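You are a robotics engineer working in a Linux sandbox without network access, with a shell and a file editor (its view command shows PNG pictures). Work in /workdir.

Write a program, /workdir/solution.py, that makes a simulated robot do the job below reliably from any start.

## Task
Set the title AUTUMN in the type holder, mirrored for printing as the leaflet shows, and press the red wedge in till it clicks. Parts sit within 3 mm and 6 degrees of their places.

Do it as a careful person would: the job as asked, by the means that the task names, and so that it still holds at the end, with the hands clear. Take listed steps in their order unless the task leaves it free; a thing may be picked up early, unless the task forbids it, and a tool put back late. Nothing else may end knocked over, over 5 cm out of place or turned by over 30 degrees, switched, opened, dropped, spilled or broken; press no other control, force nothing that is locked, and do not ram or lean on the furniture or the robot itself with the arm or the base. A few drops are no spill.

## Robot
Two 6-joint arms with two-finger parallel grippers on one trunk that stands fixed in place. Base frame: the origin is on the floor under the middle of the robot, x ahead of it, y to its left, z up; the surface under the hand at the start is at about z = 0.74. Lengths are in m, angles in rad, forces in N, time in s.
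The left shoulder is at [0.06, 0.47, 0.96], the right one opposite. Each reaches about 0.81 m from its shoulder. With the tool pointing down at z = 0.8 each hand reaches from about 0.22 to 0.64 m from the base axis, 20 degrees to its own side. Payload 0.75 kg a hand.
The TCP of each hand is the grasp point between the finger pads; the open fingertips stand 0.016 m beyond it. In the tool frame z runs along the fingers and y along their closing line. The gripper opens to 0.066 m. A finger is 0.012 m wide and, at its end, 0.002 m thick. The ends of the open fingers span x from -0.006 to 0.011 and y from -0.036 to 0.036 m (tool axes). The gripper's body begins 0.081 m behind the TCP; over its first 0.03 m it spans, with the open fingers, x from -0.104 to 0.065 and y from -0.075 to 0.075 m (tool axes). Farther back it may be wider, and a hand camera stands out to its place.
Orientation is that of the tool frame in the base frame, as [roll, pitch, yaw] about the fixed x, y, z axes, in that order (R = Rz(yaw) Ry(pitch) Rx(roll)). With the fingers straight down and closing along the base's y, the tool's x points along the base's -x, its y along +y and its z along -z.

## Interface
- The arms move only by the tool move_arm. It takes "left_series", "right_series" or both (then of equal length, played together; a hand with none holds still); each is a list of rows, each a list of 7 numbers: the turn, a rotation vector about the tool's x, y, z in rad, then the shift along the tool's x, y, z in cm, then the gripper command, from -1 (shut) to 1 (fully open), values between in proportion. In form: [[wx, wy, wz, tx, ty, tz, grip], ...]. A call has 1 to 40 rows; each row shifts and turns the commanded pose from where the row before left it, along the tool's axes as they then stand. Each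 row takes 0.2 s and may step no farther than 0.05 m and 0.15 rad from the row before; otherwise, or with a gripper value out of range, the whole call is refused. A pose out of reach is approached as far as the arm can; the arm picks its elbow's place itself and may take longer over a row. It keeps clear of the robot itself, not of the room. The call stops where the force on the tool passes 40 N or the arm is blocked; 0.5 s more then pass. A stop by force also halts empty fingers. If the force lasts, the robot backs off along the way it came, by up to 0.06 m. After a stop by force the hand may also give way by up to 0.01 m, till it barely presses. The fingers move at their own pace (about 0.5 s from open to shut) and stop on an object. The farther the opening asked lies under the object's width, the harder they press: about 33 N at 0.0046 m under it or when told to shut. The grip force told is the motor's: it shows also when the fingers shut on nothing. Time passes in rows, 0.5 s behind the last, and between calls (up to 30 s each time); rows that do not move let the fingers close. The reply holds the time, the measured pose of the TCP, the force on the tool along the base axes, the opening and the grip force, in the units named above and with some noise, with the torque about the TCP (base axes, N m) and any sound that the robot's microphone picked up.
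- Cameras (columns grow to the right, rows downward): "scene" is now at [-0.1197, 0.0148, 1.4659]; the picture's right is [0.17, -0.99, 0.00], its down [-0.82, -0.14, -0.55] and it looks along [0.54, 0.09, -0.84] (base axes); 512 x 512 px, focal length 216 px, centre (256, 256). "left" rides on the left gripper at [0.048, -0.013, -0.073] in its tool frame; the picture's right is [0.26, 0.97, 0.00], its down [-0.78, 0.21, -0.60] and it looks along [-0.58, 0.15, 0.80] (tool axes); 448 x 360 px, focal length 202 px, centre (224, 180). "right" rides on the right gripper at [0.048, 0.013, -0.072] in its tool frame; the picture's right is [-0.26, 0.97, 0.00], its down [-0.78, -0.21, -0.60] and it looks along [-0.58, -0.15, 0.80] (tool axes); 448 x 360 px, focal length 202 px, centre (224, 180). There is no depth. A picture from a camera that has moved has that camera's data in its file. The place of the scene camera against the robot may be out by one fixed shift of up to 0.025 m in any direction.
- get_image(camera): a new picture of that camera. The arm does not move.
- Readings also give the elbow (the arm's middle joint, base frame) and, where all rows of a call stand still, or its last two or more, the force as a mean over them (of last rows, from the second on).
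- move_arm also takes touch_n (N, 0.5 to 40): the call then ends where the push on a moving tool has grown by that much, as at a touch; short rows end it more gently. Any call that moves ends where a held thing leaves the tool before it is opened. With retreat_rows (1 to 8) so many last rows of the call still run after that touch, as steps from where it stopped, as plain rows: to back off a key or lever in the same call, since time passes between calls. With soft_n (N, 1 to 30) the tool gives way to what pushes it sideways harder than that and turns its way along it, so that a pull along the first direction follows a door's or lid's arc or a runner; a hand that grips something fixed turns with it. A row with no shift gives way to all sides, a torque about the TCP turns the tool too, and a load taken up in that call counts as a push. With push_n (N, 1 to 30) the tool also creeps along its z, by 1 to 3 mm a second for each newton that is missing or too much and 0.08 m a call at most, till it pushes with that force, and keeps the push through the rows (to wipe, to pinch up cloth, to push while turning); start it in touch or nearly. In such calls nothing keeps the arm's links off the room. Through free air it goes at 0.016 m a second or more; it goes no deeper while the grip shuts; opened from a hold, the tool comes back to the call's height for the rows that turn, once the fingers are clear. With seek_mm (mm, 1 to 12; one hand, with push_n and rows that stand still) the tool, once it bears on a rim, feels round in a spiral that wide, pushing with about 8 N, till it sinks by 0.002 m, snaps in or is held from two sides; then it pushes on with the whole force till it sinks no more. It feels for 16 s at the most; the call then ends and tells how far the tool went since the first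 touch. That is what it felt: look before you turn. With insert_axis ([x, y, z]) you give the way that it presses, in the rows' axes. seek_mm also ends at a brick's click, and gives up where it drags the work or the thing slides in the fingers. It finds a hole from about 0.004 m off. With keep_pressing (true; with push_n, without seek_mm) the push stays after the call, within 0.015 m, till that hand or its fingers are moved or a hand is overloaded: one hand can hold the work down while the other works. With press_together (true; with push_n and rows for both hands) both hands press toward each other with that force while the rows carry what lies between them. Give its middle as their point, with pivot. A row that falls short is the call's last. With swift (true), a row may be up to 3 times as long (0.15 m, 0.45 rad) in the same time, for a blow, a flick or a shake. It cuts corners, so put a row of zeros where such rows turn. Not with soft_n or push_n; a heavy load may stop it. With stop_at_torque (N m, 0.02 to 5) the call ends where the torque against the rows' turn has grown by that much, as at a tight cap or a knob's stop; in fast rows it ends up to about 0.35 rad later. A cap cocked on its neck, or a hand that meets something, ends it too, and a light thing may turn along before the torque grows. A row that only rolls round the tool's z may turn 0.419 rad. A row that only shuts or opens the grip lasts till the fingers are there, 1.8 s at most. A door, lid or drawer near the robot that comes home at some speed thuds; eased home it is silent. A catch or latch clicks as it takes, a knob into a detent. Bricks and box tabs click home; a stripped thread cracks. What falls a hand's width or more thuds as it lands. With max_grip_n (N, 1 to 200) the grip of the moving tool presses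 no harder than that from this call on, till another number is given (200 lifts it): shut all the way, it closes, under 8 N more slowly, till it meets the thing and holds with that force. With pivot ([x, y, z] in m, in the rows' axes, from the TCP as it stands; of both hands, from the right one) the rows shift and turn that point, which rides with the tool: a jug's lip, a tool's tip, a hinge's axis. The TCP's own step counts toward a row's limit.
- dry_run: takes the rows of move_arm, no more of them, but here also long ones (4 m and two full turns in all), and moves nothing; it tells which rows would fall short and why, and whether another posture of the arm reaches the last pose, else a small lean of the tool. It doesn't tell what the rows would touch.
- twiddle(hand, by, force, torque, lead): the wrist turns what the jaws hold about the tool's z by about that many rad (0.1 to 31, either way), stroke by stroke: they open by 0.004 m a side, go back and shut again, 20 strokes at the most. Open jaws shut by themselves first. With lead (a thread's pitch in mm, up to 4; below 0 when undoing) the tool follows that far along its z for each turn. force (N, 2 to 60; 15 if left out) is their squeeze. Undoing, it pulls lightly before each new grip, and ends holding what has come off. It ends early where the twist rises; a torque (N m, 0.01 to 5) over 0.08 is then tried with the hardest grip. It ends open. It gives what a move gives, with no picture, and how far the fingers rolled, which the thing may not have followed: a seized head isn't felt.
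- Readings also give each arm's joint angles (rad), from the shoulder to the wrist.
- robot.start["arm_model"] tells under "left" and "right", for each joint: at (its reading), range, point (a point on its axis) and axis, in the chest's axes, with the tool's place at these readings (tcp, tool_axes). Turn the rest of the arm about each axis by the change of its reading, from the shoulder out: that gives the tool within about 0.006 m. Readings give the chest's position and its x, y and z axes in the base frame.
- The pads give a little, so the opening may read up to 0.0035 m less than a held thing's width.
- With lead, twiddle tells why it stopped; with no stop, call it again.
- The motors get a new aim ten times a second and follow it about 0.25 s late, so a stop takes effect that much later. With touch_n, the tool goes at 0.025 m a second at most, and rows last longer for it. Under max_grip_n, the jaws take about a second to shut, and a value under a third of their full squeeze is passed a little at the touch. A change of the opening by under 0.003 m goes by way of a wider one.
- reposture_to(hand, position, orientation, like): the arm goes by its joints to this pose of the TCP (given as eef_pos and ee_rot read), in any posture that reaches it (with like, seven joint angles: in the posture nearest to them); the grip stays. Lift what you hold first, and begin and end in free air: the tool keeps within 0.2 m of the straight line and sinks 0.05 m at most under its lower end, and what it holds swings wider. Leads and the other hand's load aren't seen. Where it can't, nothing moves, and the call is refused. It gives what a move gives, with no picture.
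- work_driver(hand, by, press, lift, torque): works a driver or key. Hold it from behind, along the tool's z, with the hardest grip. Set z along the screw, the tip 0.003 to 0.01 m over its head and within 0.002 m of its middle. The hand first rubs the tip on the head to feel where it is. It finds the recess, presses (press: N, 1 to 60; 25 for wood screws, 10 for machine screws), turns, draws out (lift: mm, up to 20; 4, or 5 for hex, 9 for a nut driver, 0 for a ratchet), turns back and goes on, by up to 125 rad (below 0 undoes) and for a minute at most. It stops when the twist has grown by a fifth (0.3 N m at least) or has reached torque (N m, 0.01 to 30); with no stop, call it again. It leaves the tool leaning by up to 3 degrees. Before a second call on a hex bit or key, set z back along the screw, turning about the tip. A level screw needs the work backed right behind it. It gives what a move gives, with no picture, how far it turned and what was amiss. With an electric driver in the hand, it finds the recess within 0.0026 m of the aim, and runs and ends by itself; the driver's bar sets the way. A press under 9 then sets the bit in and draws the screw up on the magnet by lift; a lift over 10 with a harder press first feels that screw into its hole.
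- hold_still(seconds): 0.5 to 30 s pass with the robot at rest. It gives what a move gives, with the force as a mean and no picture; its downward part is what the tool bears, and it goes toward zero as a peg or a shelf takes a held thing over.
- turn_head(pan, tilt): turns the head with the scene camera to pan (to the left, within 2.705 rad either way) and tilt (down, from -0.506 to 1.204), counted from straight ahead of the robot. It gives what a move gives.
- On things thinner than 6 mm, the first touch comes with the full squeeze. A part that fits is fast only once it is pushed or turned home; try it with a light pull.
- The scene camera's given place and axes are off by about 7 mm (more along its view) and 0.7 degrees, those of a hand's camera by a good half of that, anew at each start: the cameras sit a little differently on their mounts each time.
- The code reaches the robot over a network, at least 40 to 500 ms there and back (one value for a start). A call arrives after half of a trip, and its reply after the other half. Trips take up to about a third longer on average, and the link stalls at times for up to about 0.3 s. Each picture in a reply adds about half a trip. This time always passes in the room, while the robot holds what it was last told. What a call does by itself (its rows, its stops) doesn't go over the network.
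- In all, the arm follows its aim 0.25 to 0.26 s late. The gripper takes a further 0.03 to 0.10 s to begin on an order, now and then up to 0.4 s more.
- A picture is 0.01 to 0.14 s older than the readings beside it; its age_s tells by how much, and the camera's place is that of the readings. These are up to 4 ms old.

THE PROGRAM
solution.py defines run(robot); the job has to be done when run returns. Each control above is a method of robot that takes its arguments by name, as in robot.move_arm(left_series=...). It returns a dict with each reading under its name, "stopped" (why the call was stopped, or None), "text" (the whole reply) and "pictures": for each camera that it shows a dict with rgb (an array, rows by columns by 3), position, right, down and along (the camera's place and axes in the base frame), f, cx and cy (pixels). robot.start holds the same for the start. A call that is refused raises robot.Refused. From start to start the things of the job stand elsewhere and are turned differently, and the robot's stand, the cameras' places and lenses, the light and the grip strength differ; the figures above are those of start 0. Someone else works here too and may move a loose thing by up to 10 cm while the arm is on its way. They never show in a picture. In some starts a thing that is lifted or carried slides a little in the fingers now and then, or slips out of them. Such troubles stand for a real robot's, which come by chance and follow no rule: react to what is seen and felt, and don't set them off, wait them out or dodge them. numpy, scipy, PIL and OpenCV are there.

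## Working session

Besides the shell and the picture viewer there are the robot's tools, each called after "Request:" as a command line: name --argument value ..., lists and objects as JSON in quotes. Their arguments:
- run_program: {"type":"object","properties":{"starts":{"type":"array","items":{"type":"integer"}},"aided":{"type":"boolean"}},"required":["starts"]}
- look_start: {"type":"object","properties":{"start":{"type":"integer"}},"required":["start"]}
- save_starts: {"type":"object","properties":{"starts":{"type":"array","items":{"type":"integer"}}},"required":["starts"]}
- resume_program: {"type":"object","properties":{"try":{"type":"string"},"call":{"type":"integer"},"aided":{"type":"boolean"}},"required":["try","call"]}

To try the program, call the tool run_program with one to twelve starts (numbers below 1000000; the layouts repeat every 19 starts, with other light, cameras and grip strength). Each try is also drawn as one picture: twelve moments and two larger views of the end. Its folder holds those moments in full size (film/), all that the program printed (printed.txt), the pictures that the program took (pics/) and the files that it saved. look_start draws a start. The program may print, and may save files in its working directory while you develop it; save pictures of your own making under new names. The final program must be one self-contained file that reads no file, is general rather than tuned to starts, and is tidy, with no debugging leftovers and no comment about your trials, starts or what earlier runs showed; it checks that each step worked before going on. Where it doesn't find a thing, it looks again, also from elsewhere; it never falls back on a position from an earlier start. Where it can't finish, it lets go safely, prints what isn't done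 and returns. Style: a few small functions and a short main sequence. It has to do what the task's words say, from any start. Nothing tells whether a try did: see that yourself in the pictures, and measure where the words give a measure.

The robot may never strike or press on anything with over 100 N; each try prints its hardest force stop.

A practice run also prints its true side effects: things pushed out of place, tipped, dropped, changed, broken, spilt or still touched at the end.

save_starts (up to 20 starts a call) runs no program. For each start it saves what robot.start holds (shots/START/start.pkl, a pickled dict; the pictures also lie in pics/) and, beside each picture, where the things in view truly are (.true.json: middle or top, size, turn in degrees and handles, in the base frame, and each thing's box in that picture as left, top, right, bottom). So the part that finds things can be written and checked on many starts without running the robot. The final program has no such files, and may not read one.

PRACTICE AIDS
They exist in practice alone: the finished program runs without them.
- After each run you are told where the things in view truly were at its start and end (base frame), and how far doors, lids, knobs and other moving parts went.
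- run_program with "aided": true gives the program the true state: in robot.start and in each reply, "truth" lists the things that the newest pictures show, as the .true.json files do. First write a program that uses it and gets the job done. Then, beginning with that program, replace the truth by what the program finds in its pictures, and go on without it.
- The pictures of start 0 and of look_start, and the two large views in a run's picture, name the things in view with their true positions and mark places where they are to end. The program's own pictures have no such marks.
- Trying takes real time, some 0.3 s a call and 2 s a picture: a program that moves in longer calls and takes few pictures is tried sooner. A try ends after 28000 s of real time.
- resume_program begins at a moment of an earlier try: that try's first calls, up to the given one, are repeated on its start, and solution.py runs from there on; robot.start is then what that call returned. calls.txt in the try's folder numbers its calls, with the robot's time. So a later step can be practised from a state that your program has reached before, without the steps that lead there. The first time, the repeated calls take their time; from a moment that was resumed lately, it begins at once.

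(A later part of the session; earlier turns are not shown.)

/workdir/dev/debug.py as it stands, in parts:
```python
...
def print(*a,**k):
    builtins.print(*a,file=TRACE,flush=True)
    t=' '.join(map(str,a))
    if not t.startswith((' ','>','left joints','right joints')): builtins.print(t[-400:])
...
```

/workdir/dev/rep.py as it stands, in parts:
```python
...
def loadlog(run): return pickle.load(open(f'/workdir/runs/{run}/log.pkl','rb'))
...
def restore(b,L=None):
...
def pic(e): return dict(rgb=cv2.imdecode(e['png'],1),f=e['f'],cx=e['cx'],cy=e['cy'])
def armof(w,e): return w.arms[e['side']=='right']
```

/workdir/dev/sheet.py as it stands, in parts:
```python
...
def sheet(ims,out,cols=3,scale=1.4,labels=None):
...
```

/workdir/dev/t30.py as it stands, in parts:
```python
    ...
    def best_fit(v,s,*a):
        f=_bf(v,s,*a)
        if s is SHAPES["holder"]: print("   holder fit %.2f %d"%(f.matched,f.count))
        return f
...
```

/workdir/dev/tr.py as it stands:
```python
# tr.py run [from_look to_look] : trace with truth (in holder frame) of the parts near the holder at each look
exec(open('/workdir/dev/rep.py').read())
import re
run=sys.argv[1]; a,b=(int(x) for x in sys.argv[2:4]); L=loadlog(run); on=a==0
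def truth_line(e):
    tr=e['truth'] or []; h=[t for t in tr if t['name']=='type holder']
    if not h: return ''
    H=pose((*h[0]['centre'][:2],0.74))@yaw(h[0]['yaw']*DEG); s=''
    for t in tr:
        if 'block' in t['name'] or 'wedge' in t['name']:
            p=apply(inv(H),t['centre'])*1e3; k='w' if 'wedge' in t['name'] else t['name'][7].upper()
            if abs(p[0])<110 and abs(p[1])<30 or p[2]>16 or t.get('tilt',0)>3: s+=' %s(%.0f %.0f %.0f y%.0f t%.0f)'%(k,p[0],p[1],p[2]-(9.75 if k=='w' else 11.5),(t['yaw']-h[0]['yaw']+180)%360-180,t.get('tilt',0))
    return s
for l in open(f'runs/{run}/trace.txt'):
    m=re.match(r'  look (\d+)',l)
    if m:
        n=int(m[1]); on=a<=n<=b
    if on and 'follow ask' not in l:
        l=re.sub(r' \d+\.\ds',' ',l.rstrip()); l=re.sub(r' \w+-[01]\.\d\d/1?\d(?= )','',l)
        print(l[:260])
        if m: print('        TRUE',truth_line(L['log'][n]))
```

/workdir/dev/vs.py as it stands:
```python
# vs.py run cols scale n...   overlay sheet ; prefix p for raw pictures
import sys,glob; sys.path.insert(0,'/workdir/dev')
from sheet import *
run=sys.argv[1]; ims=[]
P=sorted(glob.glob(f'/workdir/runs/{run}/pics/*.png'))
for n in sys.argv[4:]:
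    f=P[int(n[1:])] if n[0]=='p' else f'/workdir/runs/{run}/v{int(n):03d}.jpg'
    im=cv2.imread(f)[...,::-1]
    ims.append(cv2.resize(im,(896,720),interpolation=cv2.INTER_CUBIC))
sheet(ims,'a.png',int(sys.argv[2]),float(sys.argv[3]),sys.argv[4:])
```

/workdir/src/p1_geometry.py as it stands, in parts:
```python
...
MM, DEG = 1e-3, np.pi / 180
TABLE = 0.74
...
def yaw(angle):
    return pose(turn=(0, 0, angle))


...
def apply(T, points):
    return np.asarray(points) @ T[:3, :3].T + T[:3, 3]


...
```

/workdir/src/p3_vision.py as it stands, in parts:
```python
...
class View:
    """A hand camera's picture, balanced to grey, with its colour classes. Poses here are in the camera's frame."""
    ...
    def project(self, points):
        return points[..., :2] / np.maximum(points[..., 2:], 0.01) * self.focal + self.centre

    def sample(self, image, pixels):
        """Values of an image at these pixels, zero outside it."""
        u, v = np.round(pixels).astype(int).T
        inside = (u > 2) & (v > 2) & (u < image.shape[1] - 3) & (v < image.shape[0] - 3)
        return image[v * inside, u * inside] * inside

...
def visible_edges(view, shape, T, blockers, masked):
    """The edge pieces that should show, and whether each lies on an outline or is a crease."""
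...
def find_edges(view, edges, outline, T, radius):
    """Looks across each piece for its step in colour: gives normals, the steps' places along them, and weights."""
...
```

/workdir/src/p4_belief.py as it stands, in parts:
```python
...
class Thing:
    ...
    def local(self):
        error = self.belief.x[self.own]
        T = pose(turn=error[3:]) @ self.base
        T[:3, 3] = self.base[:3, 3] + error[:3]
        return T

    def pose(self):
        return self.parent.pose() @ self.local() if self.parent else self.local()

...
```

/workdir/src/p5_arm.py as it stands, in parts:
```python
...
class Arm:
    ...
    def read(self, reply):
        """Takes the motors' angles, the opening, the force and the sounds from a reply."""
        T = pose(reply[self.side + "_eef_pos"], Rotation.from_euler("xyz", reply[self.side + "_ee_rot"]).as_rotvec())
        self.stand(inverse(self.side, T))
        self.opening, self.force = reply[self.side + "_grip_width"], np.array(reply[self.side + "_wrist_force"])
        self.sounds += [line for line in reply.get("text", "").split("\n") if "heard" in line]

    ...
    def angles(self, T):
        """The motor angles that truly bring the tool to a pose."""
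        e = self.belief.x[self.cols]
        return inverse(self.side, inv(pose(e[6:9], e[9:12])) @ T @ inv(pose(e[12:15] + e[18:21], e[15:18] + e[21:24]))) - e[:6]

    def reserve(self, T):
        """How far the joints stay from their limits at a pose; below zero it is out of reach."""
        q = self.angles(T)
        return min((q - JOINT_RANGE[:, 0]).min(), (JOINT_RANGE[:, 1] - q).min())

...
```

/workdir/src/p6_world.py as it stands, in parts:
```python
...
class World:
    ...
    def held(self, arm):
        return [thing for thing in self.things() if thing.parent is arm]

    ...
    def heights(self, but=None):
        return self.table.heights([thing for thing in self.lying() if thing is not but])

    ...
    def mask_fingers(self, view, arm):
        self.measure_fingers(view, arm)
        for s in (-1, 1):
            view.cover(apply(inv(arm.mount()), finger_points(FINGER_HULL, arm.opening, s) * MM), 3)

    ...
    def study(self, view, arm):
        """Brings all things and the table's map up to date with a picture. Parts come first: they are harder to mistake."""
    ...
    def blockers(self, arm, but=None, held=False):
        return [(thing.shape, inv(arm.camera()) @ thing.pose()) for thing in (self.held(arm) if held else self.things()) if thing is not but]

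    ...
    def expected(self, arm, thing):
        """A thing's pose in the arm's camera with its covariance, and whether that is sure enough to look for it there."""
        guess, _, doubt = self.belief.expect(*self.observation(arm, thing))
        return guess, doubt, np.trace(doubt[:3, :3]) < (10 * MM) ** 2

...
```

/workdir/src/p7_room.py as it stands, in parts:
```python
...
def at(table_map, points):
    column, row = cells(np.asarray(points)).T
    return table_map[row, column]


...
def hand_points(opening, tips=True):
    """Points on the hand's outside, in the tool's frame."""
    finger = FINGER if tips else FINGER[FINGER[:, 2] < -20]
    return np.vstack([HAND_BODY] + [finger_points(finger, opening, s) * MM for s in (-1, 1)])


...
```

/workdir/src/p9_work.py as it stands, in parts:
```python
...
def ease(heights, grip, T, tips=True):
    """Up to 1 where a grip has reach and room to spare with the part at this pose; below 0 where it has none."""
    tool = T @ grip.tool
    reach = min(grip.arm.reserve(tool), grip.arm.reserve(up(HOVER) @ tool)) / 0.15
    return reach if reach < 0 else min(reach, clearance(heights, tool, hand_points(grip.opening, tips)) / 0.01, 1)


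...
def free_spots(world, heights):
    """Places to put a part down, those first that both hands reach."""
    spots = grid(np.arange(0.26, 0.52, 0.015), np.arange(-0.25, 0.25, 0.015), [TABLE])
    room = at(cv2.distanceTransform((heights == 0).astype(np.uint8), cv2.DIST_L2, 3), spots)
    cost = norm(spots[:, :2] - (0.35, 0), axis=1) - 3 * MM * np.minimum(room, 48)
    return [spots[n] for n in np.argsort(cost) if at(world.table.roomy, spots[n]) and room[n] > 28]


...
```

```bash
cd /workdir && cat dev/lib.py | head -30; cat > dev/t31.py <<'E'
exec(open('/workdir/dev/rep.py').read())
L=loadlog('019_start4025'); e=L['log'][61]; w=restore(e['before'],L); arm=armof(w,e); v=View(pic(e)); w.mask_fingers(v,arm); w.study(v,arm)
part=w.held(arm)[0]; h=w.heights(but=part)
print(len(free_spots(w,h)), w.table.roomy.sum())
grip=part.grip._replace(tool=inv(part.local()))
for s in free_spots(w,h)[:24:3]:
    print(s,[round(float(ease(h,grip,pose(s)@yaw(t*DEG))),2) for t in range(0,360,30)])
E
python dev/t31.py; grep -n "setback\|Setback" runs/019_start4025/trace.txt | head
```

```text
import sys,glob,pickle,time
sys.path.insert(0,'/workdir/dev')
from sheet import *
for f in sorted(glob.glob('/workdir/src/p*.py')): exec(compile(open(f).read(),f,'exec'))
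np.set_printoptions(suppress=True,linewidth=200,precision=3)
class FakeRobot:
    def __init__(s,start): s.start=start
def draw(w,arm,view,rgb,s=2):
    o=cv2.resize(np.ascontiguousarray((255*(rgb/255.)**0.7).astype(np.uint8)),None,fx=s,fy=s,interpolation=cv2.INTER_CUBIC)
    c,_=cv2.findContours(cv2.resize(view.free,None,fx=s,fy=s,interpolation=0),cv2.RETR_LIST,cv2.CHAIN_APPROX_SIMPLE); cv2.drawContours(o,c,-1,(0,0,255),1)
    for t in w.things():
        T=inv(arm.camera())@t.pose()
        e,ol=visible_edges(view,t.shape,T,w.blockers(arm,t),t.parent is not arm)
        for p in view.project(apply(T,e[:,:2].mean(1))): cv2.circle(o,tuple(int(x) for x in ((p+.5)*s-.5)*16),16,(0,255,0) if t.seen else (255,0,255),-1,cv2.LINE_AA,4)
        if len(e):
            p=view.project(T[:3,3])*s; f=getattr(t,'fit',None)
            cv2.putText(o,t.kind+(' %.2f'%f.matched if f else ''),(int(p[0])+20,int(p[1])-20),0,0.6,(255,255,0),2)
    return o
def report(w,truth):
    for t in w.things():
        T=t.pose(); nm='type holder' if t.kind=='holder' else 'locking wedge' if t.kind=='wedge' else f'letter-{t.kind.lower()} type block'
        c=[x for x in truth if x['name']==nm]
        if not c: print('  ',t.kind,T[:3,3],'not in truth'); continue
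        c=min(c,key=lambda x:norm(T[:2,3]-x['centre'][:2])); a=(np.degrees(np.arctan2(T[1,0],T[0,0]))-c['yaw']+180)%360-180
        print('  ',t.kind,T[:3,3],'err mm',((T[:2,3]-c['centre'][:2])*1e3).round(1),'deg %.1f'%a,'clar %d'%t.clarity)
271 113648
[ 0.335 -0.07   0.74 ] [-1.04, -1.04, -1.04, -1.04, -1.04, -1.04, -1.04, -1.04, -1.04, -1.04, -1.04, -1.04]
[ 0.365 -0.085  0.74 ] [-1.04, -1.04, -1.04, -1.04, -1.04, -1.04, -1.04, -1.04, -1.04, -1.04, -1.24, -1.04]
[ 0.35 -0.07  0.74] [-1.04, -1.04, -1.04, -1.04, -1.04, -1.04, -1.04, -1.04, -1.04, -1.04, -1.18, -1.04]
[ 0.335 -0.1    0.74 ] [-1.04, -1.04, -1.04, -1.04, -1.04, -1.04, -1.04, -1.04, -1.04, -1.04, -1.04, -1.04]
[ 0.425 -0.055  0.74 ] [-1.04, -1.04, -1.04, -1.04, -1.04, -1.04, -1.04, -1.04, -1.04, -1.04, -1.04, -1.04]
[ 0.38 -0.1   0.74] [-1.05, -1.05, -1.05, -1.05, -1.05, -1.05, -1.05, -1.05, -1.05, -1.05, -1.3, -1.05]
[ 0.44  -0.055  0.74 ] [-1.04, -1.04, -1.04, -1.04, -1.04, -1.04, -1.04, -1.04, -1.04, -1.04, -1.04, -1.04]
[ 0.44 -0.04  0.74] [-1.04, -1.04, -1.04, -1.04, -1.04, -1.04, -1.04, -1.04, -1.04, -1.04, -1.04, -1.04]
423:Setback: there is no free spot for the N.
429:Setback: the left arm was stopped: stopped in row 18 (left hand): the held thing left the tool; the commanded pose is now the measured one.
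528:Setback: no N is to be seen.
620:Setback: no N is to be seen.
715:Setback: no N is to be seen.
811:Setback: no N is to be seen.
906:Setback: no N is to be seen.
1001:Setback: no N is to be seen.
1099:Setback: no N is to be seen.
1194:Setback: no N is to be seen.
```

```bash
cd /workdir && python dev/vs.py 019_start4025 2 0.6 60 61 0 4
```

```text
(no output)
```

View /workdir/pics/a.png

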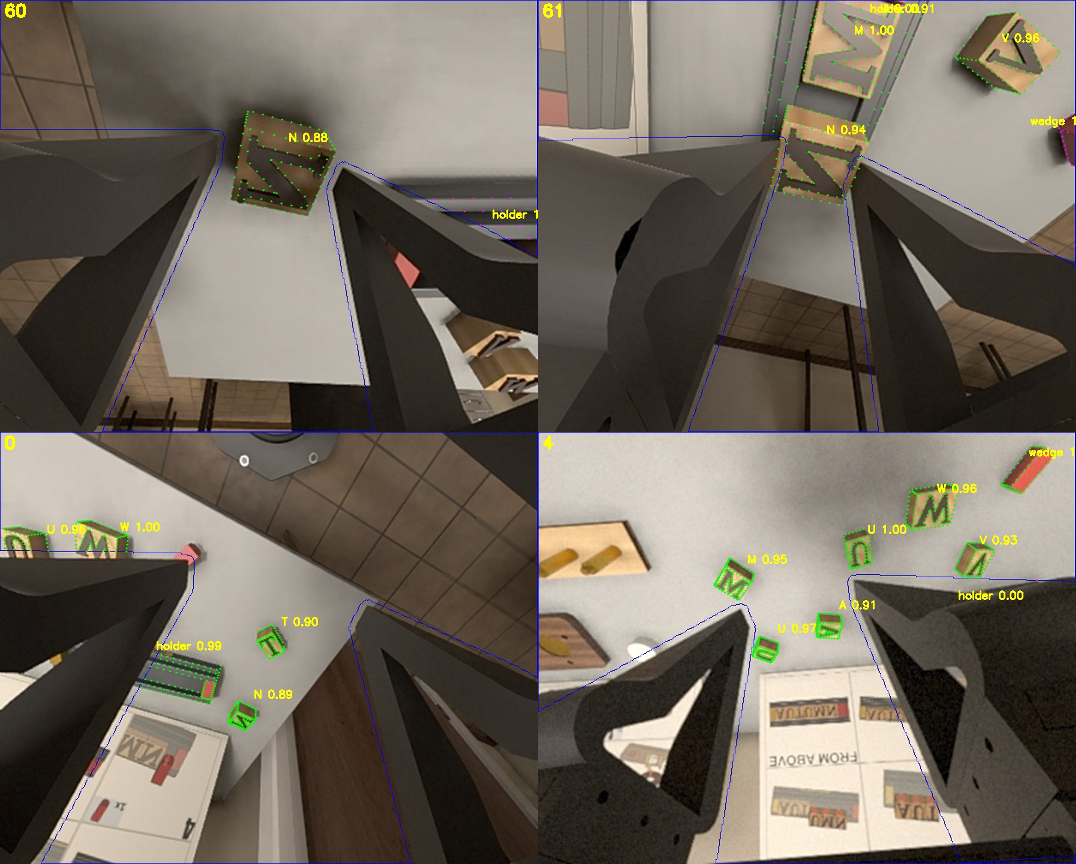

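```bash
cd /workdir && cat >> dev/t31.py <<'E'
print(part.local(), part.grip.tool, grip.tool, grip.opening, sep='\n')
T=pose(free_spots(w,h)[0])@grip.tool
pts=apply(T,hand_points(grip.opening)); c=pts[:,2]-TABLE-at(h,pts); print(pts[c.argmin()],c.min(), grip.arm.reserve(T), grip.arm.angles(T))
E
python dev/t31.py | tail -18
```

```text
[ 0.425 -0.055  0.74 ] [-1.04, -1.04, -1.04, -1.04, -1.04, -1.04, -1.04, -1.04, -1.04, -1.04, -1.04, -1.04]
[ 0.38 -0.1   0.74] [-1.05, -1.05, -1.05, -1.05, -1.05, -1.05, -1.05, -1.05, -1.05, -1.05, -1.3, -1.05]
[ 0.44  -0.055  0.74 ] [-1.04, -1.04, -1.04, -1.04, -1.04, -1.04, -1.04, -1.04, -1.04, -1.04, -1.04, -1.04]
[ 0.44 -0.04  0.74] [-1.04, -1.04, -1.04, -1.04, -1.04, -1.04, -1.04, -1.04, -1.04, -1.04, -1.04, -1.04]
[[ 1.    -0.    -0.027  0.002]
 [-0.    -1.     0.003 -0.   ]
 [-0.027 -0.003 -1.     0.036]
 [ 0.     0.     0.     1.   ]]
[[ 1.    -0.    -0.    -0.002]
 [-0.    -1.     0.     0.   ]
 [-0.     0.    -1.     0.028]
 [ 0.     0.     0.     1.   ]]
[[ 1.    -0.    -0.027 -0.001]
 [-0.    -1.    -0.003  0.   ]
 [-0.027  0.003 -1.     0.036]
 [ 0.     0.     0.     1.   ]]
0.046
[ 0.341 -0.044  0.759] 0.019424424126396778 -0.15586780973088943 [ 1.104  1.346  0.211 -0.013  1.606 -2.063]
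```

```bash
cd /workdir && for r in runs/01[4-9]_*; do echo -n "$(basename $r): "; grep -A3 "^> carry" $r/trace.txt | grep -o "in hand \[[^]]*\]" | awk '{gsub(/[\[\]]/,""); x=$3; z=$5; p=$7; if (x*x>6||z*z>6||p*p>60) printf "[%s %s %s] ",x,z,p} END{printf " n=%d\n",NR}'; done; grep -h "left the tool" runs/*/printed.txt | cut -c1-100 | head; grep -l "left the tool" runs/*/printed.txt
```

```text
014_start6:  n=0
015_start1:  n=0
015_start12:  n=0
015_start6:  n=0
016_start6:  n=0
017_start1:  n=0
017_start11:  n=0
017_start12:  n=0
017_start14:  n=0
017_start2:  n=0
017_start5:  n=0
018_start0:  n=0
018_start10:  n=0
018_start13:  n=0
018_start3:  n=0
018_start4:  n=0
018_start7:  n=0
018_start8:  n=0
018_start9:  n=0
019_start1022: [0.0 -2.6 -1.5]  n=7
019_start147768:  n=7
019_start18998:  n=7
019_start3: [0.0 -2.6 -0.8]  n=9
019_start380001:  n=7
019_start4025: [2.2 -3.5 0.0] [0.6 7.1 1.9]  n=6
019_start57037:  n=7
019_start767678:  n=7
019_start9: [0.6 3.1 -0.7]  n=7
!! call 317 ['heard: thud', 'stopped in row 18 (left hand): the held thing left the tool; the comman
Setback: the left arm was stopped: stopped in row 18 (left hand): the held thing left the tool; the 
runs/019_start4025/printed.txt
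```

```bash
cd /workdir && for r in runs/019_*; do echo "== $r"; grep "^> " $r/trace.txt | awk '{printf "%s%s ", $2, ($5!=""? ":"$5:"")}' | sed 's/set_part:[A-Za-z]* carry:[A-Za-z]* set_part/SET/g; s/plan //g; s/check_row look_at/chk/g; s/:\[[0-9.-]*//g' | cut -c1-900; echo; done
```

```text
== runs/019_start1022
survey pick:A SET:A chk pick:U SET:U chk pick:T SET:T chk pick:U put_down:U carry:U pick:U SET:U chk pick:M put_down:M carry:M pick:M SET:M chk pick:N put_down:N carry:N pick:N SET:N chk look_at pick:wedge put_down:wedge carry:wedge pick:wedge SET:wedge chk look_at press_down:wedge poke chk look_at look_at 

== runs/019_start147768
survey pick:A SET:A chk pick:U SET:U chk pick:T put_down:T carry:T pick:T SET:T chk pick:U put_down:U carry:U pick:U SET:U chk pick:M put_down:M carry:M pick:M SET:M chk look_at pick:N SET:N chk look_at pick:wedge put_down:wedge carry:wedge pick:wedge pick:wedge SET:wedge chk look_at look_at press_down:wedge poke chk look_at 

== runs/019_start18998
survey search:A look_at pick:A put_down:A carry:A pick:A SET:A chk pick:U SET:U chk pick:T SET:T chk pick:U put_down:U carry:U pick:U SET:U chk pick:M put_down:M carry:M pick:M SET:M chk look_at pick:N put_down:N carry:N pick:N SET:N chk look_at pick:wedge put_down:wedge carry:wedge pick:wedge SET:wedge chk look_at press_down:wedge poke chk look_at 

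== runs/019_start3
survey pick:A set_part:A carry:A put_down:A carry:A pick:A SET:A chk pick:U SET:U chk pick:T SET:T chk pick:U put_down:U carry:U pick:U SET:U chk pick:M set_part:M carry:M put_down:M carry:M pick:M SET:M chk look_at pick:N SET:N chk look_at pick:wedge SET:wedge chk look_at look_at press_down:wedge poke chk look_at 

== runs/019_start380001
survey pick:A SET:A chk pick:U SET:U chk pick:T SET:T chk pick:U SET:U chk pick:M SET:M chk pick:N SET:N chk look_at pick:wedge SET:wedge chk look_at look_at press_down:wedge poke chk look_at 

== runs/019_start4025
survey pick:A put_down:A carry:A pick:A SET:A chk pick:U SET:U chk pick:T SET:T chk pick:U put_down:U carry:U pick:U SET:U chk pick:M put_down:M carry:M pick:M SET:M chk look_at poke chk pick:N set_part:N carry:N put_down:N recover survey recover survey chk look_at search:N look_at look_at look_at survey look_at look_at look_at survey look_at look_at look_at survey recover survey chk look_at search:N look_at survey look_at look_at look_at survey look_at look_at look_at survey recover survey chk look_at search:N look_at look_at survey look_at look_at look_at survey look_at look_at look_at survey recover survey chk look_at search:N look_at look_at survey look_at look_at look_at survey look_at look_at look_at survey recover survey chk look_at search:N look_at look_at survey look_at look_at look_at survey look_at look_at look_at survey recover survey chk look_at search:N look_at look_at surv

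== runs/019_start57037
survey pick:A search:A look_at look_at look_at look_at look_at look_at look_at look_at survey pick:A put_down:A carry:A pick:A SET:A chk pick:U SET:U chk pick:T SET:T chk pick:U SET:U chk pick:M put_down:M carry:M pick:M SET:M chk look_at pick:N SET:N chk look_at pick:wedge SET:wedge chk look_at look_at press_down:wedge poke chk look_at look_at press_down:wedge poke chk look_at press_down:wedge poke chk look_at look_at press_down:wedge poke chk look_at press_down:wedge poke chk look_at look_at press_down:wedge poke chk look_at look_at press_down:wedge poke chk look_at press_down:wedge poke chk look_at press_down:wedge poke chk look_at press_down:wedge poke chk look_at look_at press_down:wedge poke chk look_at look_at press_down:wedge poke chk press_down:wedge poke chk look_at 

== runs/019_start767678
survey pick:A put_down:A carry:A pick:A SET:A chk pick:U SET:U chk pick:T SET:T chk pick:U put_down:U carry:U pick:U SET:U chk pick:M SET:M chk pick:N put_down:N carry:N pick:N SET:N chk look_at pick:wedge SET:wedge chk look_at press_down:wedge poke chk look_at 

== runs/019_start9
survey pick:A SET:A chk pick:U SET:U chk pick:T pick:T put_down:T carry:T pick:T SET:T chk poke chk pick:U put_down:U carry:U pick:U SET:U chk pick:M put_down:M carry:M pick:M SET:M chk look_at pick:N SET:N chk pick:wedge put_down:wedge carry:wedge pick:wedge SET:wedge chk look_at press_down:wedge poke chk look_at look_at press_down:wedge poke chk look_at 
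```

```bash
cd /workdir && grep -n "press_down\|heard\|^  row" runs/019_start57037/trace.txt | tail -32 | cut -c1-250; n=$(grep -B400 -m1 "press_down" runs/019_start57037/trace.txt | grep "  look" | tail -1 | awk '{print $2}'); echo $n; python dev/tr.py 019_start57037 $n $((n+5)) | cut -c1-220
```

```text
214:  row True A[70.5 0.2 14.4 -0.1 1.7 0.1] U[45.8 0.6 14.6 -0.0 1.0 0.1] T[24.3 0.3 14.4 -0.3 -0.7 0.2]
260:  row True A[70.8 0.4 14.9 0.3 1.1 0.0] U[46.1 1.0 14.7 0.8 1.1 0.2] T[24.8 0.7 14.1 0.2 0.1 0.1] U[0.3 0.4 14.8 -0.2 -0.5 0.3]
356:  row True A[71.2 0.3 15.4 0.6 0.3 0.1] U[47.6 0.8 15.6 0.5 -1.6 0.2] T[25.7 0.8 15.8 0.6 -0.9 0.3] U[4.0 0.7 15.8 0.5 -3.3 0.1] M[-24.9 0.4 15.3 -0.7 0.4 -0.0]
404:  row True A[71.4 -0.3 15.5 -1.6 -0.2 0.0] U[47.9 0.9 15.8 1.1 -2.1 0.2] T[25.9 0.8 16.0 0.8 -1.1 -0.0] U[4.1 0.9 16.2 1.0 -4.0 0.5] M[-24.8 0.6 15.6 -0.1 0.7 -0.1] N[-55.2 0.3 15.2 -0.7 -0.5 -0.0]
457:  row True A[71.6 -0.3 15.0 -1.0 -0.7 -0.5] U[47.6 0.8 15.1 0.9 -2.9 -0.6] T[25.8 0.7 15.3 0.4 -1.7 0.1] U[3.6 0.7 15.8 0.8 -3.4 0.0] M[-24.7 0.4 15.4 -0.8 1.1 0.0] N[-53.3 0.9 15.3 0.2 -0.8 -0.2] w[-89.3 0.5 17.6 -2.5 -3.4 -0.2]
458:> press_down call 339  wedge
488:  row True A[70.3 0.3 15.6 0.1 0.0 0.1] U[46.8 0.8 14.9 0.2 -1.4 0.0] T[24.9 0.8 14.9 0.4 -1.3 0.1] U[3.0 0.8 14.9 0.3 -2.8 0.2] M[-24.9 0.6 15.0 -0.5 -0.4 -0.1] N[-54.2 1.0 15.2 0.5 -1.0 -0.2] w[-90.2 0.4 17.2 -2.3 -3.5 -0.1]
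489:> press_down call 358  wedge
528:  row True A[70.5 0.5 15.3 0.5 0.1 -0.2] U[46.7 0.7 15.1 -0.4 -2.4 -0.2] T[24.4 0.7 14.9 -0.7 -0.3 -0.1] U[2.1 0.6 15.6 -0.7 -2.0 -0.4] M[-25.1 0.6 15.3 -1.3 0.2 -0.1] N[-53.8 0.7 15.3 -1.1 -1.4 -0.4] w[-93.1 -2.0 17.0 0.8 -4.6 0.5]
529:> press_down call 384  wedge
560:  row True A[71.2 0.3 14.8 -0.4 0.4 -0.7] U[46.6 0.6 15.4 0.4 -1.4 0.1] T[24.7 0.7 15.1 0.2 -0.3 0.3] U[2.4 0.7 15.3 0.6 -1.8 0.0] M[-25.0 0.5 15.5 -0.8 0.1 -0.2] N[-53.6 0.7 14.8 -0.2 -1.2 -0.2] w[-89.5 -0.2 14.9 -2.7 -1.8 0.2]
561:> press_down call 405  wedge
586:  row True A[71.3 -0.0 14.7 -0.7 -1.0 -0.3] U[46.5 0.7 15.1 0.3 -1.2 -0.0] T[24.9 0.6 14.8 -0.2 -0.9 0.2] U[2.6 0.7 15.0 0.4 -2.1 -0.0] M[-25.0 0.4 15.3 -1.2 0.4 -0.1] N[-53.4 0.8 14.5 0.2 -1.7 -0.2] w[-90.3 1.0 13.8 -4.7 -0.2 0.1]
587:> press_down call 421  wedge
620:  row True A[70.2 0.2 15.7 0.0 -0.1 -0.3] U[46.4 0.7 14.8 0.1 -0.8 -0.2] T[24.6 0.6 14.8 -0.1 -0.8 0.1] U[2.9 0.7 14.8 0.0 -2.8 0.2] M[-24.8 0.6 14.9 -0.7 -0.7 -0.2] N[-53.9 0.9 15.1 0.2 -2.4 -0.1] w[-91.0 0.3 16.2 -2.7 0.5 1.0]
621:> press_down call 442  wedge
658:> press_down call 468  wedge
680:  row False A[70.7 0.9 16.8 2.2 -0.3 -0.3] U[47.0 0.7 15.0 0.8 -1.5 -0.3] T[24.9 0.5 14.9 0.3 -0.3 0.0] U[3.3 0.7 14.9 0.6 -2.5 0.3] M[-24.2 0.6 14.7 -0.2 -0.6 -0.2] N[-53.2 0.7 15.1 0.4 -2.1 -0.3] w[-90.1 -1.1 19.0 -0.8 -2.2 -0.2]
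688:  row True A[70.4 0.6 15.6 1.5 -0.2 0.1] U[46.5 0.6 15.1 0.2 -1.4 0.1] T[24.9 0.5 15.0 0.1 -1.6 0.2] U[2.6 0.7 15.3 0.5 -2.4 0.2] M[-24.9 0.5 15.1 -0.4 -0.2 -0.1] N[-53.6 0.7 15.1 -0.1 -1.9 -0.1] w[-89.5 -0.2 17.9 -4.7 -4.1 -0.2]
689:> press_down call 487  wedge
722:> press_down call 508  wedge
745:  row False A[71.5 0.5 15.1 0.7 -0.8 -0.4] U[45.9 0.7 15.0 0.1 -0.6 -0.2] T[24.7 0.9 14.5 -0.0 -0.9 0.2] U[2.3 1.0 14.5 0.5 -1.9 -0.3] M[-25.2 0.4 15.0 -1.3 0.8 0.1] N[-51.9 0.5 15.6 -0.7 -2.7 -0.3] w[-90.0 -0.8 16.0 -7.3 -2.7 -0.1]
753:> press_down call 527  wedge
774:  row False A[71.2 0.1 14.3 -0.9 -0.1 -0.2] U[46.2 0.7 15.0 0.4 -0.6 0.2] T[24.7 0.8 14.5 -0.0 -0.4 0.3] U[2.6 0.9 14.6 0.7 -1.5 -0.1] M[-24.9 0.4 15.1 -1.1 0.3 -0.0] N[-53.1 0.4 14.9 -0.7 -2.2 -0.6] w[-89.5 0.1 15.2 -9.5 -2.6 0.6]
787:  row True A[70.8 0.1 15.2 -0.5 0.0 0.2] U[46.8 0.7 14.7 0.1 -0.6 0.1] T[25.0 0.7 14.7 0.0 -0.5 0.1] U[3.3 0.9 14.8 0.3 -2.4 0.3] M[-24.1 0.6 14.6 -0.6 -0.4 -0.1] N[-53.4 0.8 15.3 0.0 -1.9 -0.2] w[-93.4 -0.7 16.9 -5.3 -4.2 -0.7]
788:> press_down call 548  wedge
820:> press_down call 569  wedge
837:  row False A[71.9 0.3 14.8 0.4 0.3 -0.3] U[47.7 0.7 15.2 0.3 -1.6 0.2] T[25.8 0.6 15.0 0.1 -0.5 0.0] U[3.8 0.8 15.1 0.6 -2.3 0.3] M[-23.6 0.7 15.1 -0.2 -0.3 -0.2] N[-52.1 0.6 15.5 -0.3 -2.1 -0.1] w[-89.6 -2.3 19.3 -7.5 -3.4 -0.0]
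842:  row True A[71.0 0.4 14.7 0.5 0.1 -0.2] U[46.9 0.7 15.3 0.0 -2.6 0.2] T[24.9 0.5 15.2 -0.2 -1.7 0.2] U[2.9 0.7 15.7 0.3 -3.4 0.2] M[-25.3 0.6 15.4 -0.4 0.6 0.1] N[-53.6 0.4 15.8 -0.6 -1.7 -0.0] w[-82.1 -1.6 18.1 -5.3 -1.4 2.3]
843:> press_down call 583  wedge
858:!! call 593 ['heard: snap']
869:  row True A[71.2 0.1 14.7 -0.1 -0.6 -0.0] U[46.4 0.8 15.2 0.6 -1.1 0.2] T[24.5 0.5 15.1 -0.3 -0.4 0.3] U[2.3 0.8 15.3 0.8 -1.6 0.1] M[-25.2 0.6 15.7 -0.6 0.6 -0.0] N[-53.5 0.7 15.5 -0.5 -1.6 -0.1] w[-75.4 -0.9 15.5 -3.9 -3.4 1.6]
81
  look 81 call 339 l  N+1.00/69 V+0.93/51 wedge+0.96/25 holder+0.94/79 jump [-0.8 -0.0 0.1 -0.0 -0.2 0.1]
        TRUE  A(71 -0 15 y0 t0) U(3 1 15 y0 t0) T(25 1 15 y0 t0) U(47 0 15 y0 t0) M(-24 0 15 y0 t0) N(-53 1 15 y0 t0) w(-75 0 15 y0 t0)
  row True A[71.6 -0.3 15.0 -1.0 -0.7 -0.5] U[47.6 0.8 15.1 0.9 -2.9 -0.6] T[25.8 0.7 15.3 0.4 -1.7 0.1] U[3.6 0.7 15.8 0.8 -3.4 0.0] M[-24.7 0.4 15.4 -0.8 1.1 0.0] N[-53.3 0.9 15.3 0.2 -0.8 -0.2] w[-89.3 0.5 17.6 -2.5 -
> press_down call 339  wedge
> poke call 339  [-90.309  45.   ] [-90.309  29.5  ]
  look 82 call 341 l  N+0.92/53 U+0.88/45 M+0.93/73 wedge-0.45/25 holder+0.81/85 jump [-0.0 -0.3 -0.3 0.1 0.1 -0.1]
        TRUE  A(71 -0 15 y0 t0) U(3 1 15 y0 t0) T(25 1 15 y0 t0) U(47 0 15 y0 t0) M(-24 0 15 y0 t0) N(-53 1 15 y0 t0) w(-75 0 15 y0 t0)
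    settle 1  from [-2.0 0.3 14.3 -0.2 0.2 0.6] to [1.0 0.6 0.5 -0.3 -0.2 -0.1] F [-6.1  4.5  1.2]
    settle 0  from [1.0 0.6 0.5 -0.3 -0.2 -0.1] to [1.0 0.6 0.5 -0.3 -0.2 -0.1] F [-6.1  4.5  1.2]
    settle 1 FAIL from [1.0 0.6 3.0 -0.3 -0.2 -0.1] to [1.4 0.9 1.3 -0.2 -0.2 -0.1] F [-3.6  4.   1.5]
    settle 1 FAIL from [1.4 0.9 3.0 -0.2 -0.2 -0.1] to [-0.4 -1.5 -1.6 -0.5 0.1 -0.1] F [ 5.6 -4.3  2. ]
    settle 1 FAIL from [-0.4 -1.5 3.0 -0.5 0.1 -0.1] to [0.3 0.3 1.0 -0.1 -0.2 -0.1] F [ 0.4 -1.   2.9]
    settle 1 FAIL from [0.3 0.3 3.0 -0.1 -0.2 -0.1] to [0.4 0.4 0.5 0.0 -0.1 -0.1] F [ 4.9 -4.1  3.1]
    settle 1 FAIL from [0.4 0.4 3.0 0.0 -0.1 -0.1] to [-0.3 -0.4 -2.2 0.1 -0.3 0.4] F [ 5.3 -4.2  0.9]
> check_row call 350
> look_at call 350
  look 83 call 352 l  N+1.00/74 U+0.94/56 M+1.00/78 V+1.00/62 wedge-0.47/32 T+1.00/44 holder+0.91/87 jump [-0.1 -0.1 0.3 0.0 -0.2 0.0]
        TRUE  A(71 -0 15 y0 t0) U(3 1 15 y0 t0) T(25 1 15 y0 t0) U(47 0 15 y0 t0) M(-24 0 15 y0 t0) N(-53 1 15 y0 t0) w(-75 0 15 y0 t0)
> look_at call 352
  look 84 call 355 r  W+0.97/34 U+1.00/56 U+1.00/57 V+1.00/62 A+0.72/62 T+0.96/53 holder+0.82/85 jump [-0.1 0.3 0.5 0.1 -0.1 -0.1]
        TRUE  A(71 -0 15 y0 t0) U(3 1 15 y0 t0) T(25 1 15 y0 t0) U(47 0 15 y0 t0) M(-24 0 15 y0 t0) N(-53 1 15 y0 t0) w(-75 0 15 y0 t0)
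> look_at call 355
  look 85 call 358 l  N+0.92/73 W+0.93/93 U+0.97/55 U+0.94/55 M+0.96/78 V+0.96/62 A+0.94/58 wedge+1.00/26 T+0.89/51 holder+0.87/113 jump [0.7 -0.2 -0.3 0.1 -0.1 -0.1]
        TRUE  A(71 -0 15 y0 t0) U(3 1 15 y0 t0) T(25 1 15 y0 t0) U(47 0 15 y0 t0) M(-24 0 15 y0 t0) N(-53 1 15 y0 t0) w(-75 0 15 y0 t0)
  row True A[70.3 0.3 15.6 0.1 0.0 0.1] U[46.8 0.8 14.9 0.2 -1.4 0.0] T[24.9 0.8 14.9 0.4 -1.3 0.1] U[3.0 0.8 14.9 0.3 -2.8 0.2] M[-24.9 0.6 15.0 -0.5 -0.4 -0.1] N[-54.2 1.0 15.2 0.5 -1.0 -0.2] w[-90.2 0.4 17.2 -2.3 -3.5
> press_down call 358  wedge
> poke call 358  [-91.203  45.   ] [-91.203  29.5  ]
  look 86 call 360 l  N+0.71/55 U+0.96/38 U+0.90/53 M+0.89/62 wedge+0.84/28 T+0.86/50 holder+0.81/144 jump [0.3 -0.2 0.1 0.1 0.3 0.0]
        TRUE  A(71 -0 15 y0 t0) U(3 1 15 y0 t0) T(25 1 15 y0 t0) U(47 0 15 y0 t0) M(-24 0 15 y0 t0) N(-53 1 15 y0 t0) w(-75 0 15 y0 t0)
    settle 6 FAIL from [-1.1 0.6 13.6 0.2 0.2 0.2] to [-0.6 -1.1 -1.4 0.7 -0.7 -0.0] F [ 12.6 -10.5  -2.9]
    settle 3  from [-0.6 -1.1 -1.4 0.7 -0.7 -0.0] to [-1.0 -0.5 0.6 0.7 -0.6 -0.1] F [10.1 -9.3 -1. ]
    settle 1 FAIL from [-1.0 -0.5 3.0 0.7 -0.6 -0.1] to [1.1 0.9 1.1 1.3 -1.3 0.2] F [10.9 -9.6 -1.7]
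    settle 1 FAIL from [1.1 0.9 3.0 1.3 -1.3 0.2] to [-0.2 -0.5 -0.8 1.2 -1.2 0.2] F [11.3 -9.2 -1.5]
    settle 1 FAIL from [-0.2 -0.5 3.0 1.2 -1.2 0.2] to [0.5 0.1 2.6 1.4 -1.4 -0.4] F [ 6.6 -6.1 -1.3]
    settle 1  from [0.5 0.1 3.0 1.4 -1.4 -0.4] to [-0.4 -0.9 -0.1 1.3 -1.3 -0.0] F [ 9.  -7.7 -1.7]
    settle 1 FAIL from [-0.4 -0.9 3.0 1.3 -1.3 -0.0] to [-0.7 -1.7 -2.4 1.5 -1.6 0.2] F [ 8.8 -7.6 -2.6]
    settle 1 FAIL from [-0.7 -1.7 1.5 1.5 -1.6 0.2] to [0.7 -0.4 1.2 1.8 -2.0 0.0] F [10.6 -8.8 -2.3]
    settle 1 FAIL from [0.7 -0.4 1.2 1.8 -2.0 0.0] to [0.6 -0.3 0.6 2.0 -2.1 0.0] F [ 8.9 -7.7 -3.6]
    settle 1 FAIL from [0.6 -0.3 0.6 2.0 -2.1 0.0] to [0.3 -0.6 0.2 1.9 -2.0 0.0] F [10.7 -8.7 -1.7]
> check_row call 380
> look_at call 380
```

```bash
cd /workdir && grep -A1 "find_in_hand" runs/019_*/trace.txt | grep -v "^--" | cut -c1-230; cat > dev/vm.py <<'E'
# vm.py cols scale run:n ...   overlay sheet from several runs (crop=1: middle part)
import sys,glob; sys.path.insert(0,'/workdir/dev')
from sheet import *
ims=[]
for a in sys.argv[3:]:
    run,n=a.split(':'); im=cv2.imread(f'/workdir/runs/{run}/v{int(n):03d}.jpg')[...,::-1]
    ims.append(im[60:460,250:690].copy())
sheet(ims,'a.png',int(sys.argv[1]),float(sys.argv[2]),[a.split('start')[1] for a in sys.argv[3:]])
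E
python dev/vm.py 4 0.8 019_start3:8 019_start3:33 019_start3:43 019_start9:45 019_start4025:32 019_start18998:56 019_start147768:46
```

```text
runs/019_start147768/trace.txt:!! find_in_hand look 46 M False [0.0 -0.0 0.0 0.0 0.0 0.0]
runs/019_start147768/trace.txt-  look 46 call 221 r 1.1s W-1.00/8 M-0.57/98 jump [0.0 0.0 0.0 0.0 0.0 0.0]
runs/019_start18998/trace.txt:!! find_in_hand look 56 N False [-0.0 -0.0 0.0 0.0 0.0 0.0]
runs/019_start18998/trace.txt-  look 56 call 251 r 1.2s N-0.58/80 W+1.00/61 V-1.00/16 jump [0.3 -0.5 0.2 0.1 0.0 0.1]
runs/019_start3/trace.txt:!! find_in_hand look 8 A False [0.0 0.0 0.0 0.0 0.0 0.0]
runs/019_start3/trace.txt-  look 8 call 24 r 1.1s W-1.00/10 M+0.69/59 A-0.50/77 U+0.88/49 holder+0.73/68 jump [-0.2 0.1 1.4 -0.4 -0.2 0.1] | held in holder [64.5 -0.1 53.9 0.2 -0.3 -0.1] in hand [0.0 0.0 0.0 0.0 0.0 0.0]
runs/019_start3/trace.txt:!! find_in_hand look 33 U False [-0.0 0.0 0.0 0.0 0.0 0.0]
runs/019_start3/trace.txt-  look 33 call 139 r 0.8s V+0.85/43 U-0.57/76 W+0.98/80 T+0.88/51 U+0.90/22 holder+0.91/45 jump [-0.7 0.3 -0.3 0.1 -0.1 -0.0]
runs/019_start3/trace.txt:!! find_in_hand look 43 M False [0.0 0.0 0.0 0.0 0.0 0.0]
runs/019_start3/trace.txt-  look 43 call 181 r 1.3s V+0.87/62 U-0.86/12 W+0.95/58 M-0.56/98 T+0.79/56 A+0.78/58 U+0.90/52 holder+0.77/151 jump [-0.3 0.9 -0.1 0.0 0.0 0.2] | held in holder [-31.1 2.4 53.0 -0.5 -0.1 -0.0] in hand [0
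runs/019_start4025/trace.txt:!! find_in_hand look 32 U False [0.0 0.0 0.0 0.0 0.0 0.0]
runs/019_start4025/trace.txt-  look 32 call 140 r 0.9s W+0.94/93 M+0.92/36 V-1.00/15 U-0.52/76 jump [0.5 -0.3 0.4 -0.1 0.1 0.0]
runs/019_start9/trace.txt:!! find_in_hand look 45 M False [0.0 0.0 0.0 0.0 0.0 0.0]
runs/019_start9/trace.txt-  look 45 call 200 r 1.4s W+0.91/50 V+1.00/31 M-0.57/98 holder+1.00/24 jump [1.4 0.6 0.8 0.0 -0.1 0.1]
```

View /workdir/pics/a.png

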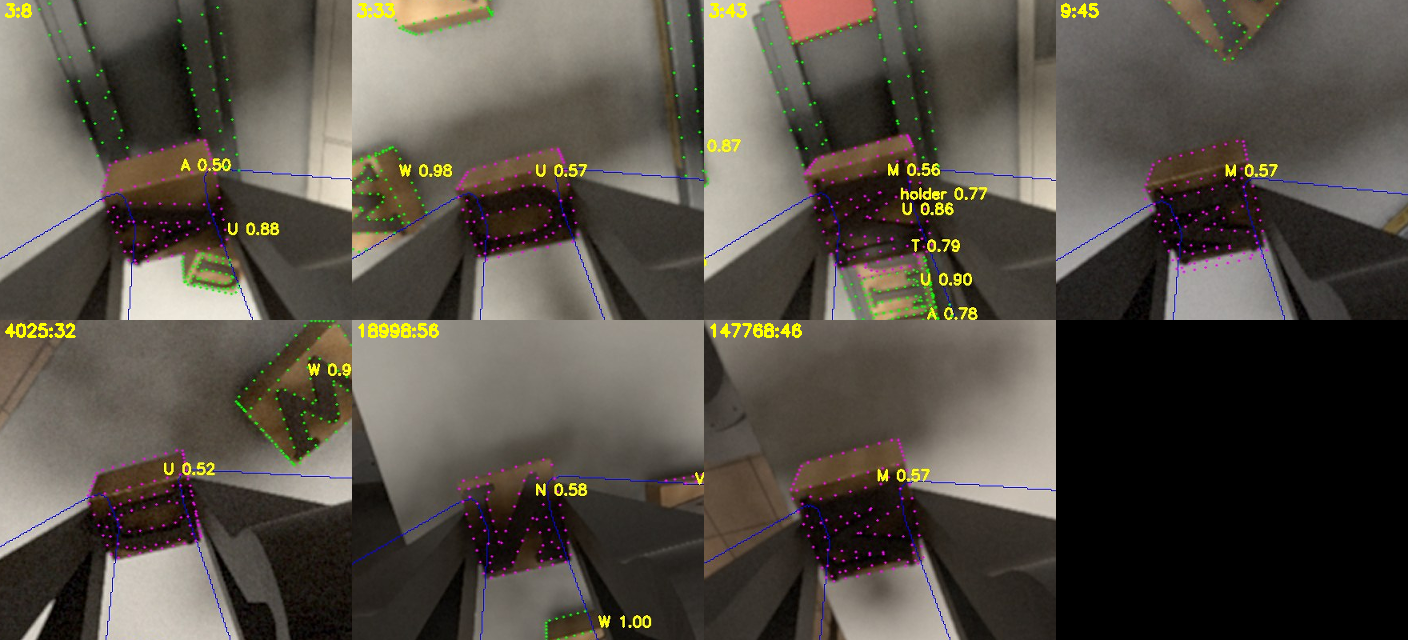

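```bash
cd /workdir && cat > dev/t32.py <<'E'
exec(open('/workdir/dev/rep.py').read())
for run,n in [('019_start3',8),('019_start3',33),('019_start3',43),('019_start9',45),('019_start4025',32),('019_start18998',56),('019_start147768',46),('019_start4025',61)]:
    L=loadlog(run); e=L['log'][n]; w=restore(e['before']); arm=armof(w,e); v=View(pic(e)); part=w.held(arm)[0]
    guess,doubt,_=w.expected(arm,part); fit=best_fit(v,part.shape,guess,doubt,w.blockers(arm,part),False)
    edges,outline=visible_edges(v,part.shape,fit.pose,[],False)
    normal,place,weight=find_edges(v,edges,outline,fit.pose,2)
    px=v.project(apply(fit.pose,edges[:,:2].mean(1))); br=v.sample(cv2.dilate(cv2.GaussianBlur(v.rgb[...,0],(0,0),0.7),np.ones((5,5))),px)
    ok=(weight>0)&(np.abs(place-(px*normal).sum(1))<0.9)
    print(run,n,'%.2f'%fit.matched,[(lo,int(((br>=lo)&(br<hi)&outline).sum()),int(((br>=lo)&(br<hi)&ok&outline).sum())) for lo,hi in zip((0,15,25,35,50,80),(15,25,35,50,80,999))])
E
python dev/t32.py
```

```text
019_start3 8 0.50 [(0, 20, 0), (15, 10, 3), (25, 9, 5), (35, 4, 2), (50, 18, 18), (80, 16, 14)]
019_start3 33 0.57 [(0, 12, 0), (15, 18, 10), (25, 7, 4), (35, 7, 3), (50, 27, 25), (80, 5, 5)]
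019_start3 43 0.56 [(0, 17, 0), (15, 18, 4), (25, 20, 11), (35, 11, 8), (50, 28, 28), (80, 4, 4)]
019_start9 45 0.57 [(0, 21, 1), (15, 19, 6), (25, 9, 8), (35, 7, 6), (50, 23, 19), (80, 19, 19)]
019_start4025 32 0.52 [(0, 13, 4), (15, 16, 7), (25, 9, 7), (35, 1, 1), (50, 16, 16), (80, 21, 21)]
019_start18998 56 0.58 [(0, 21, 1), (15, 7, 6), (25, 7, 7), (35, 11, 11), (50, 10, 10), (80, 24, 24)]
019_start147768 46 0.57 [(0, 34, 2), (15, 5, 3), (25, 12, 10), (35, 7, 6), (50, 26, 26), (80, 14, 14)]
019_start4025 61 0.94 [(0, 0, 0), (15, 0, 0), (25, 0, 0), (35, 0, 0), (50, 0, 0), (80, 86, 83)]
```

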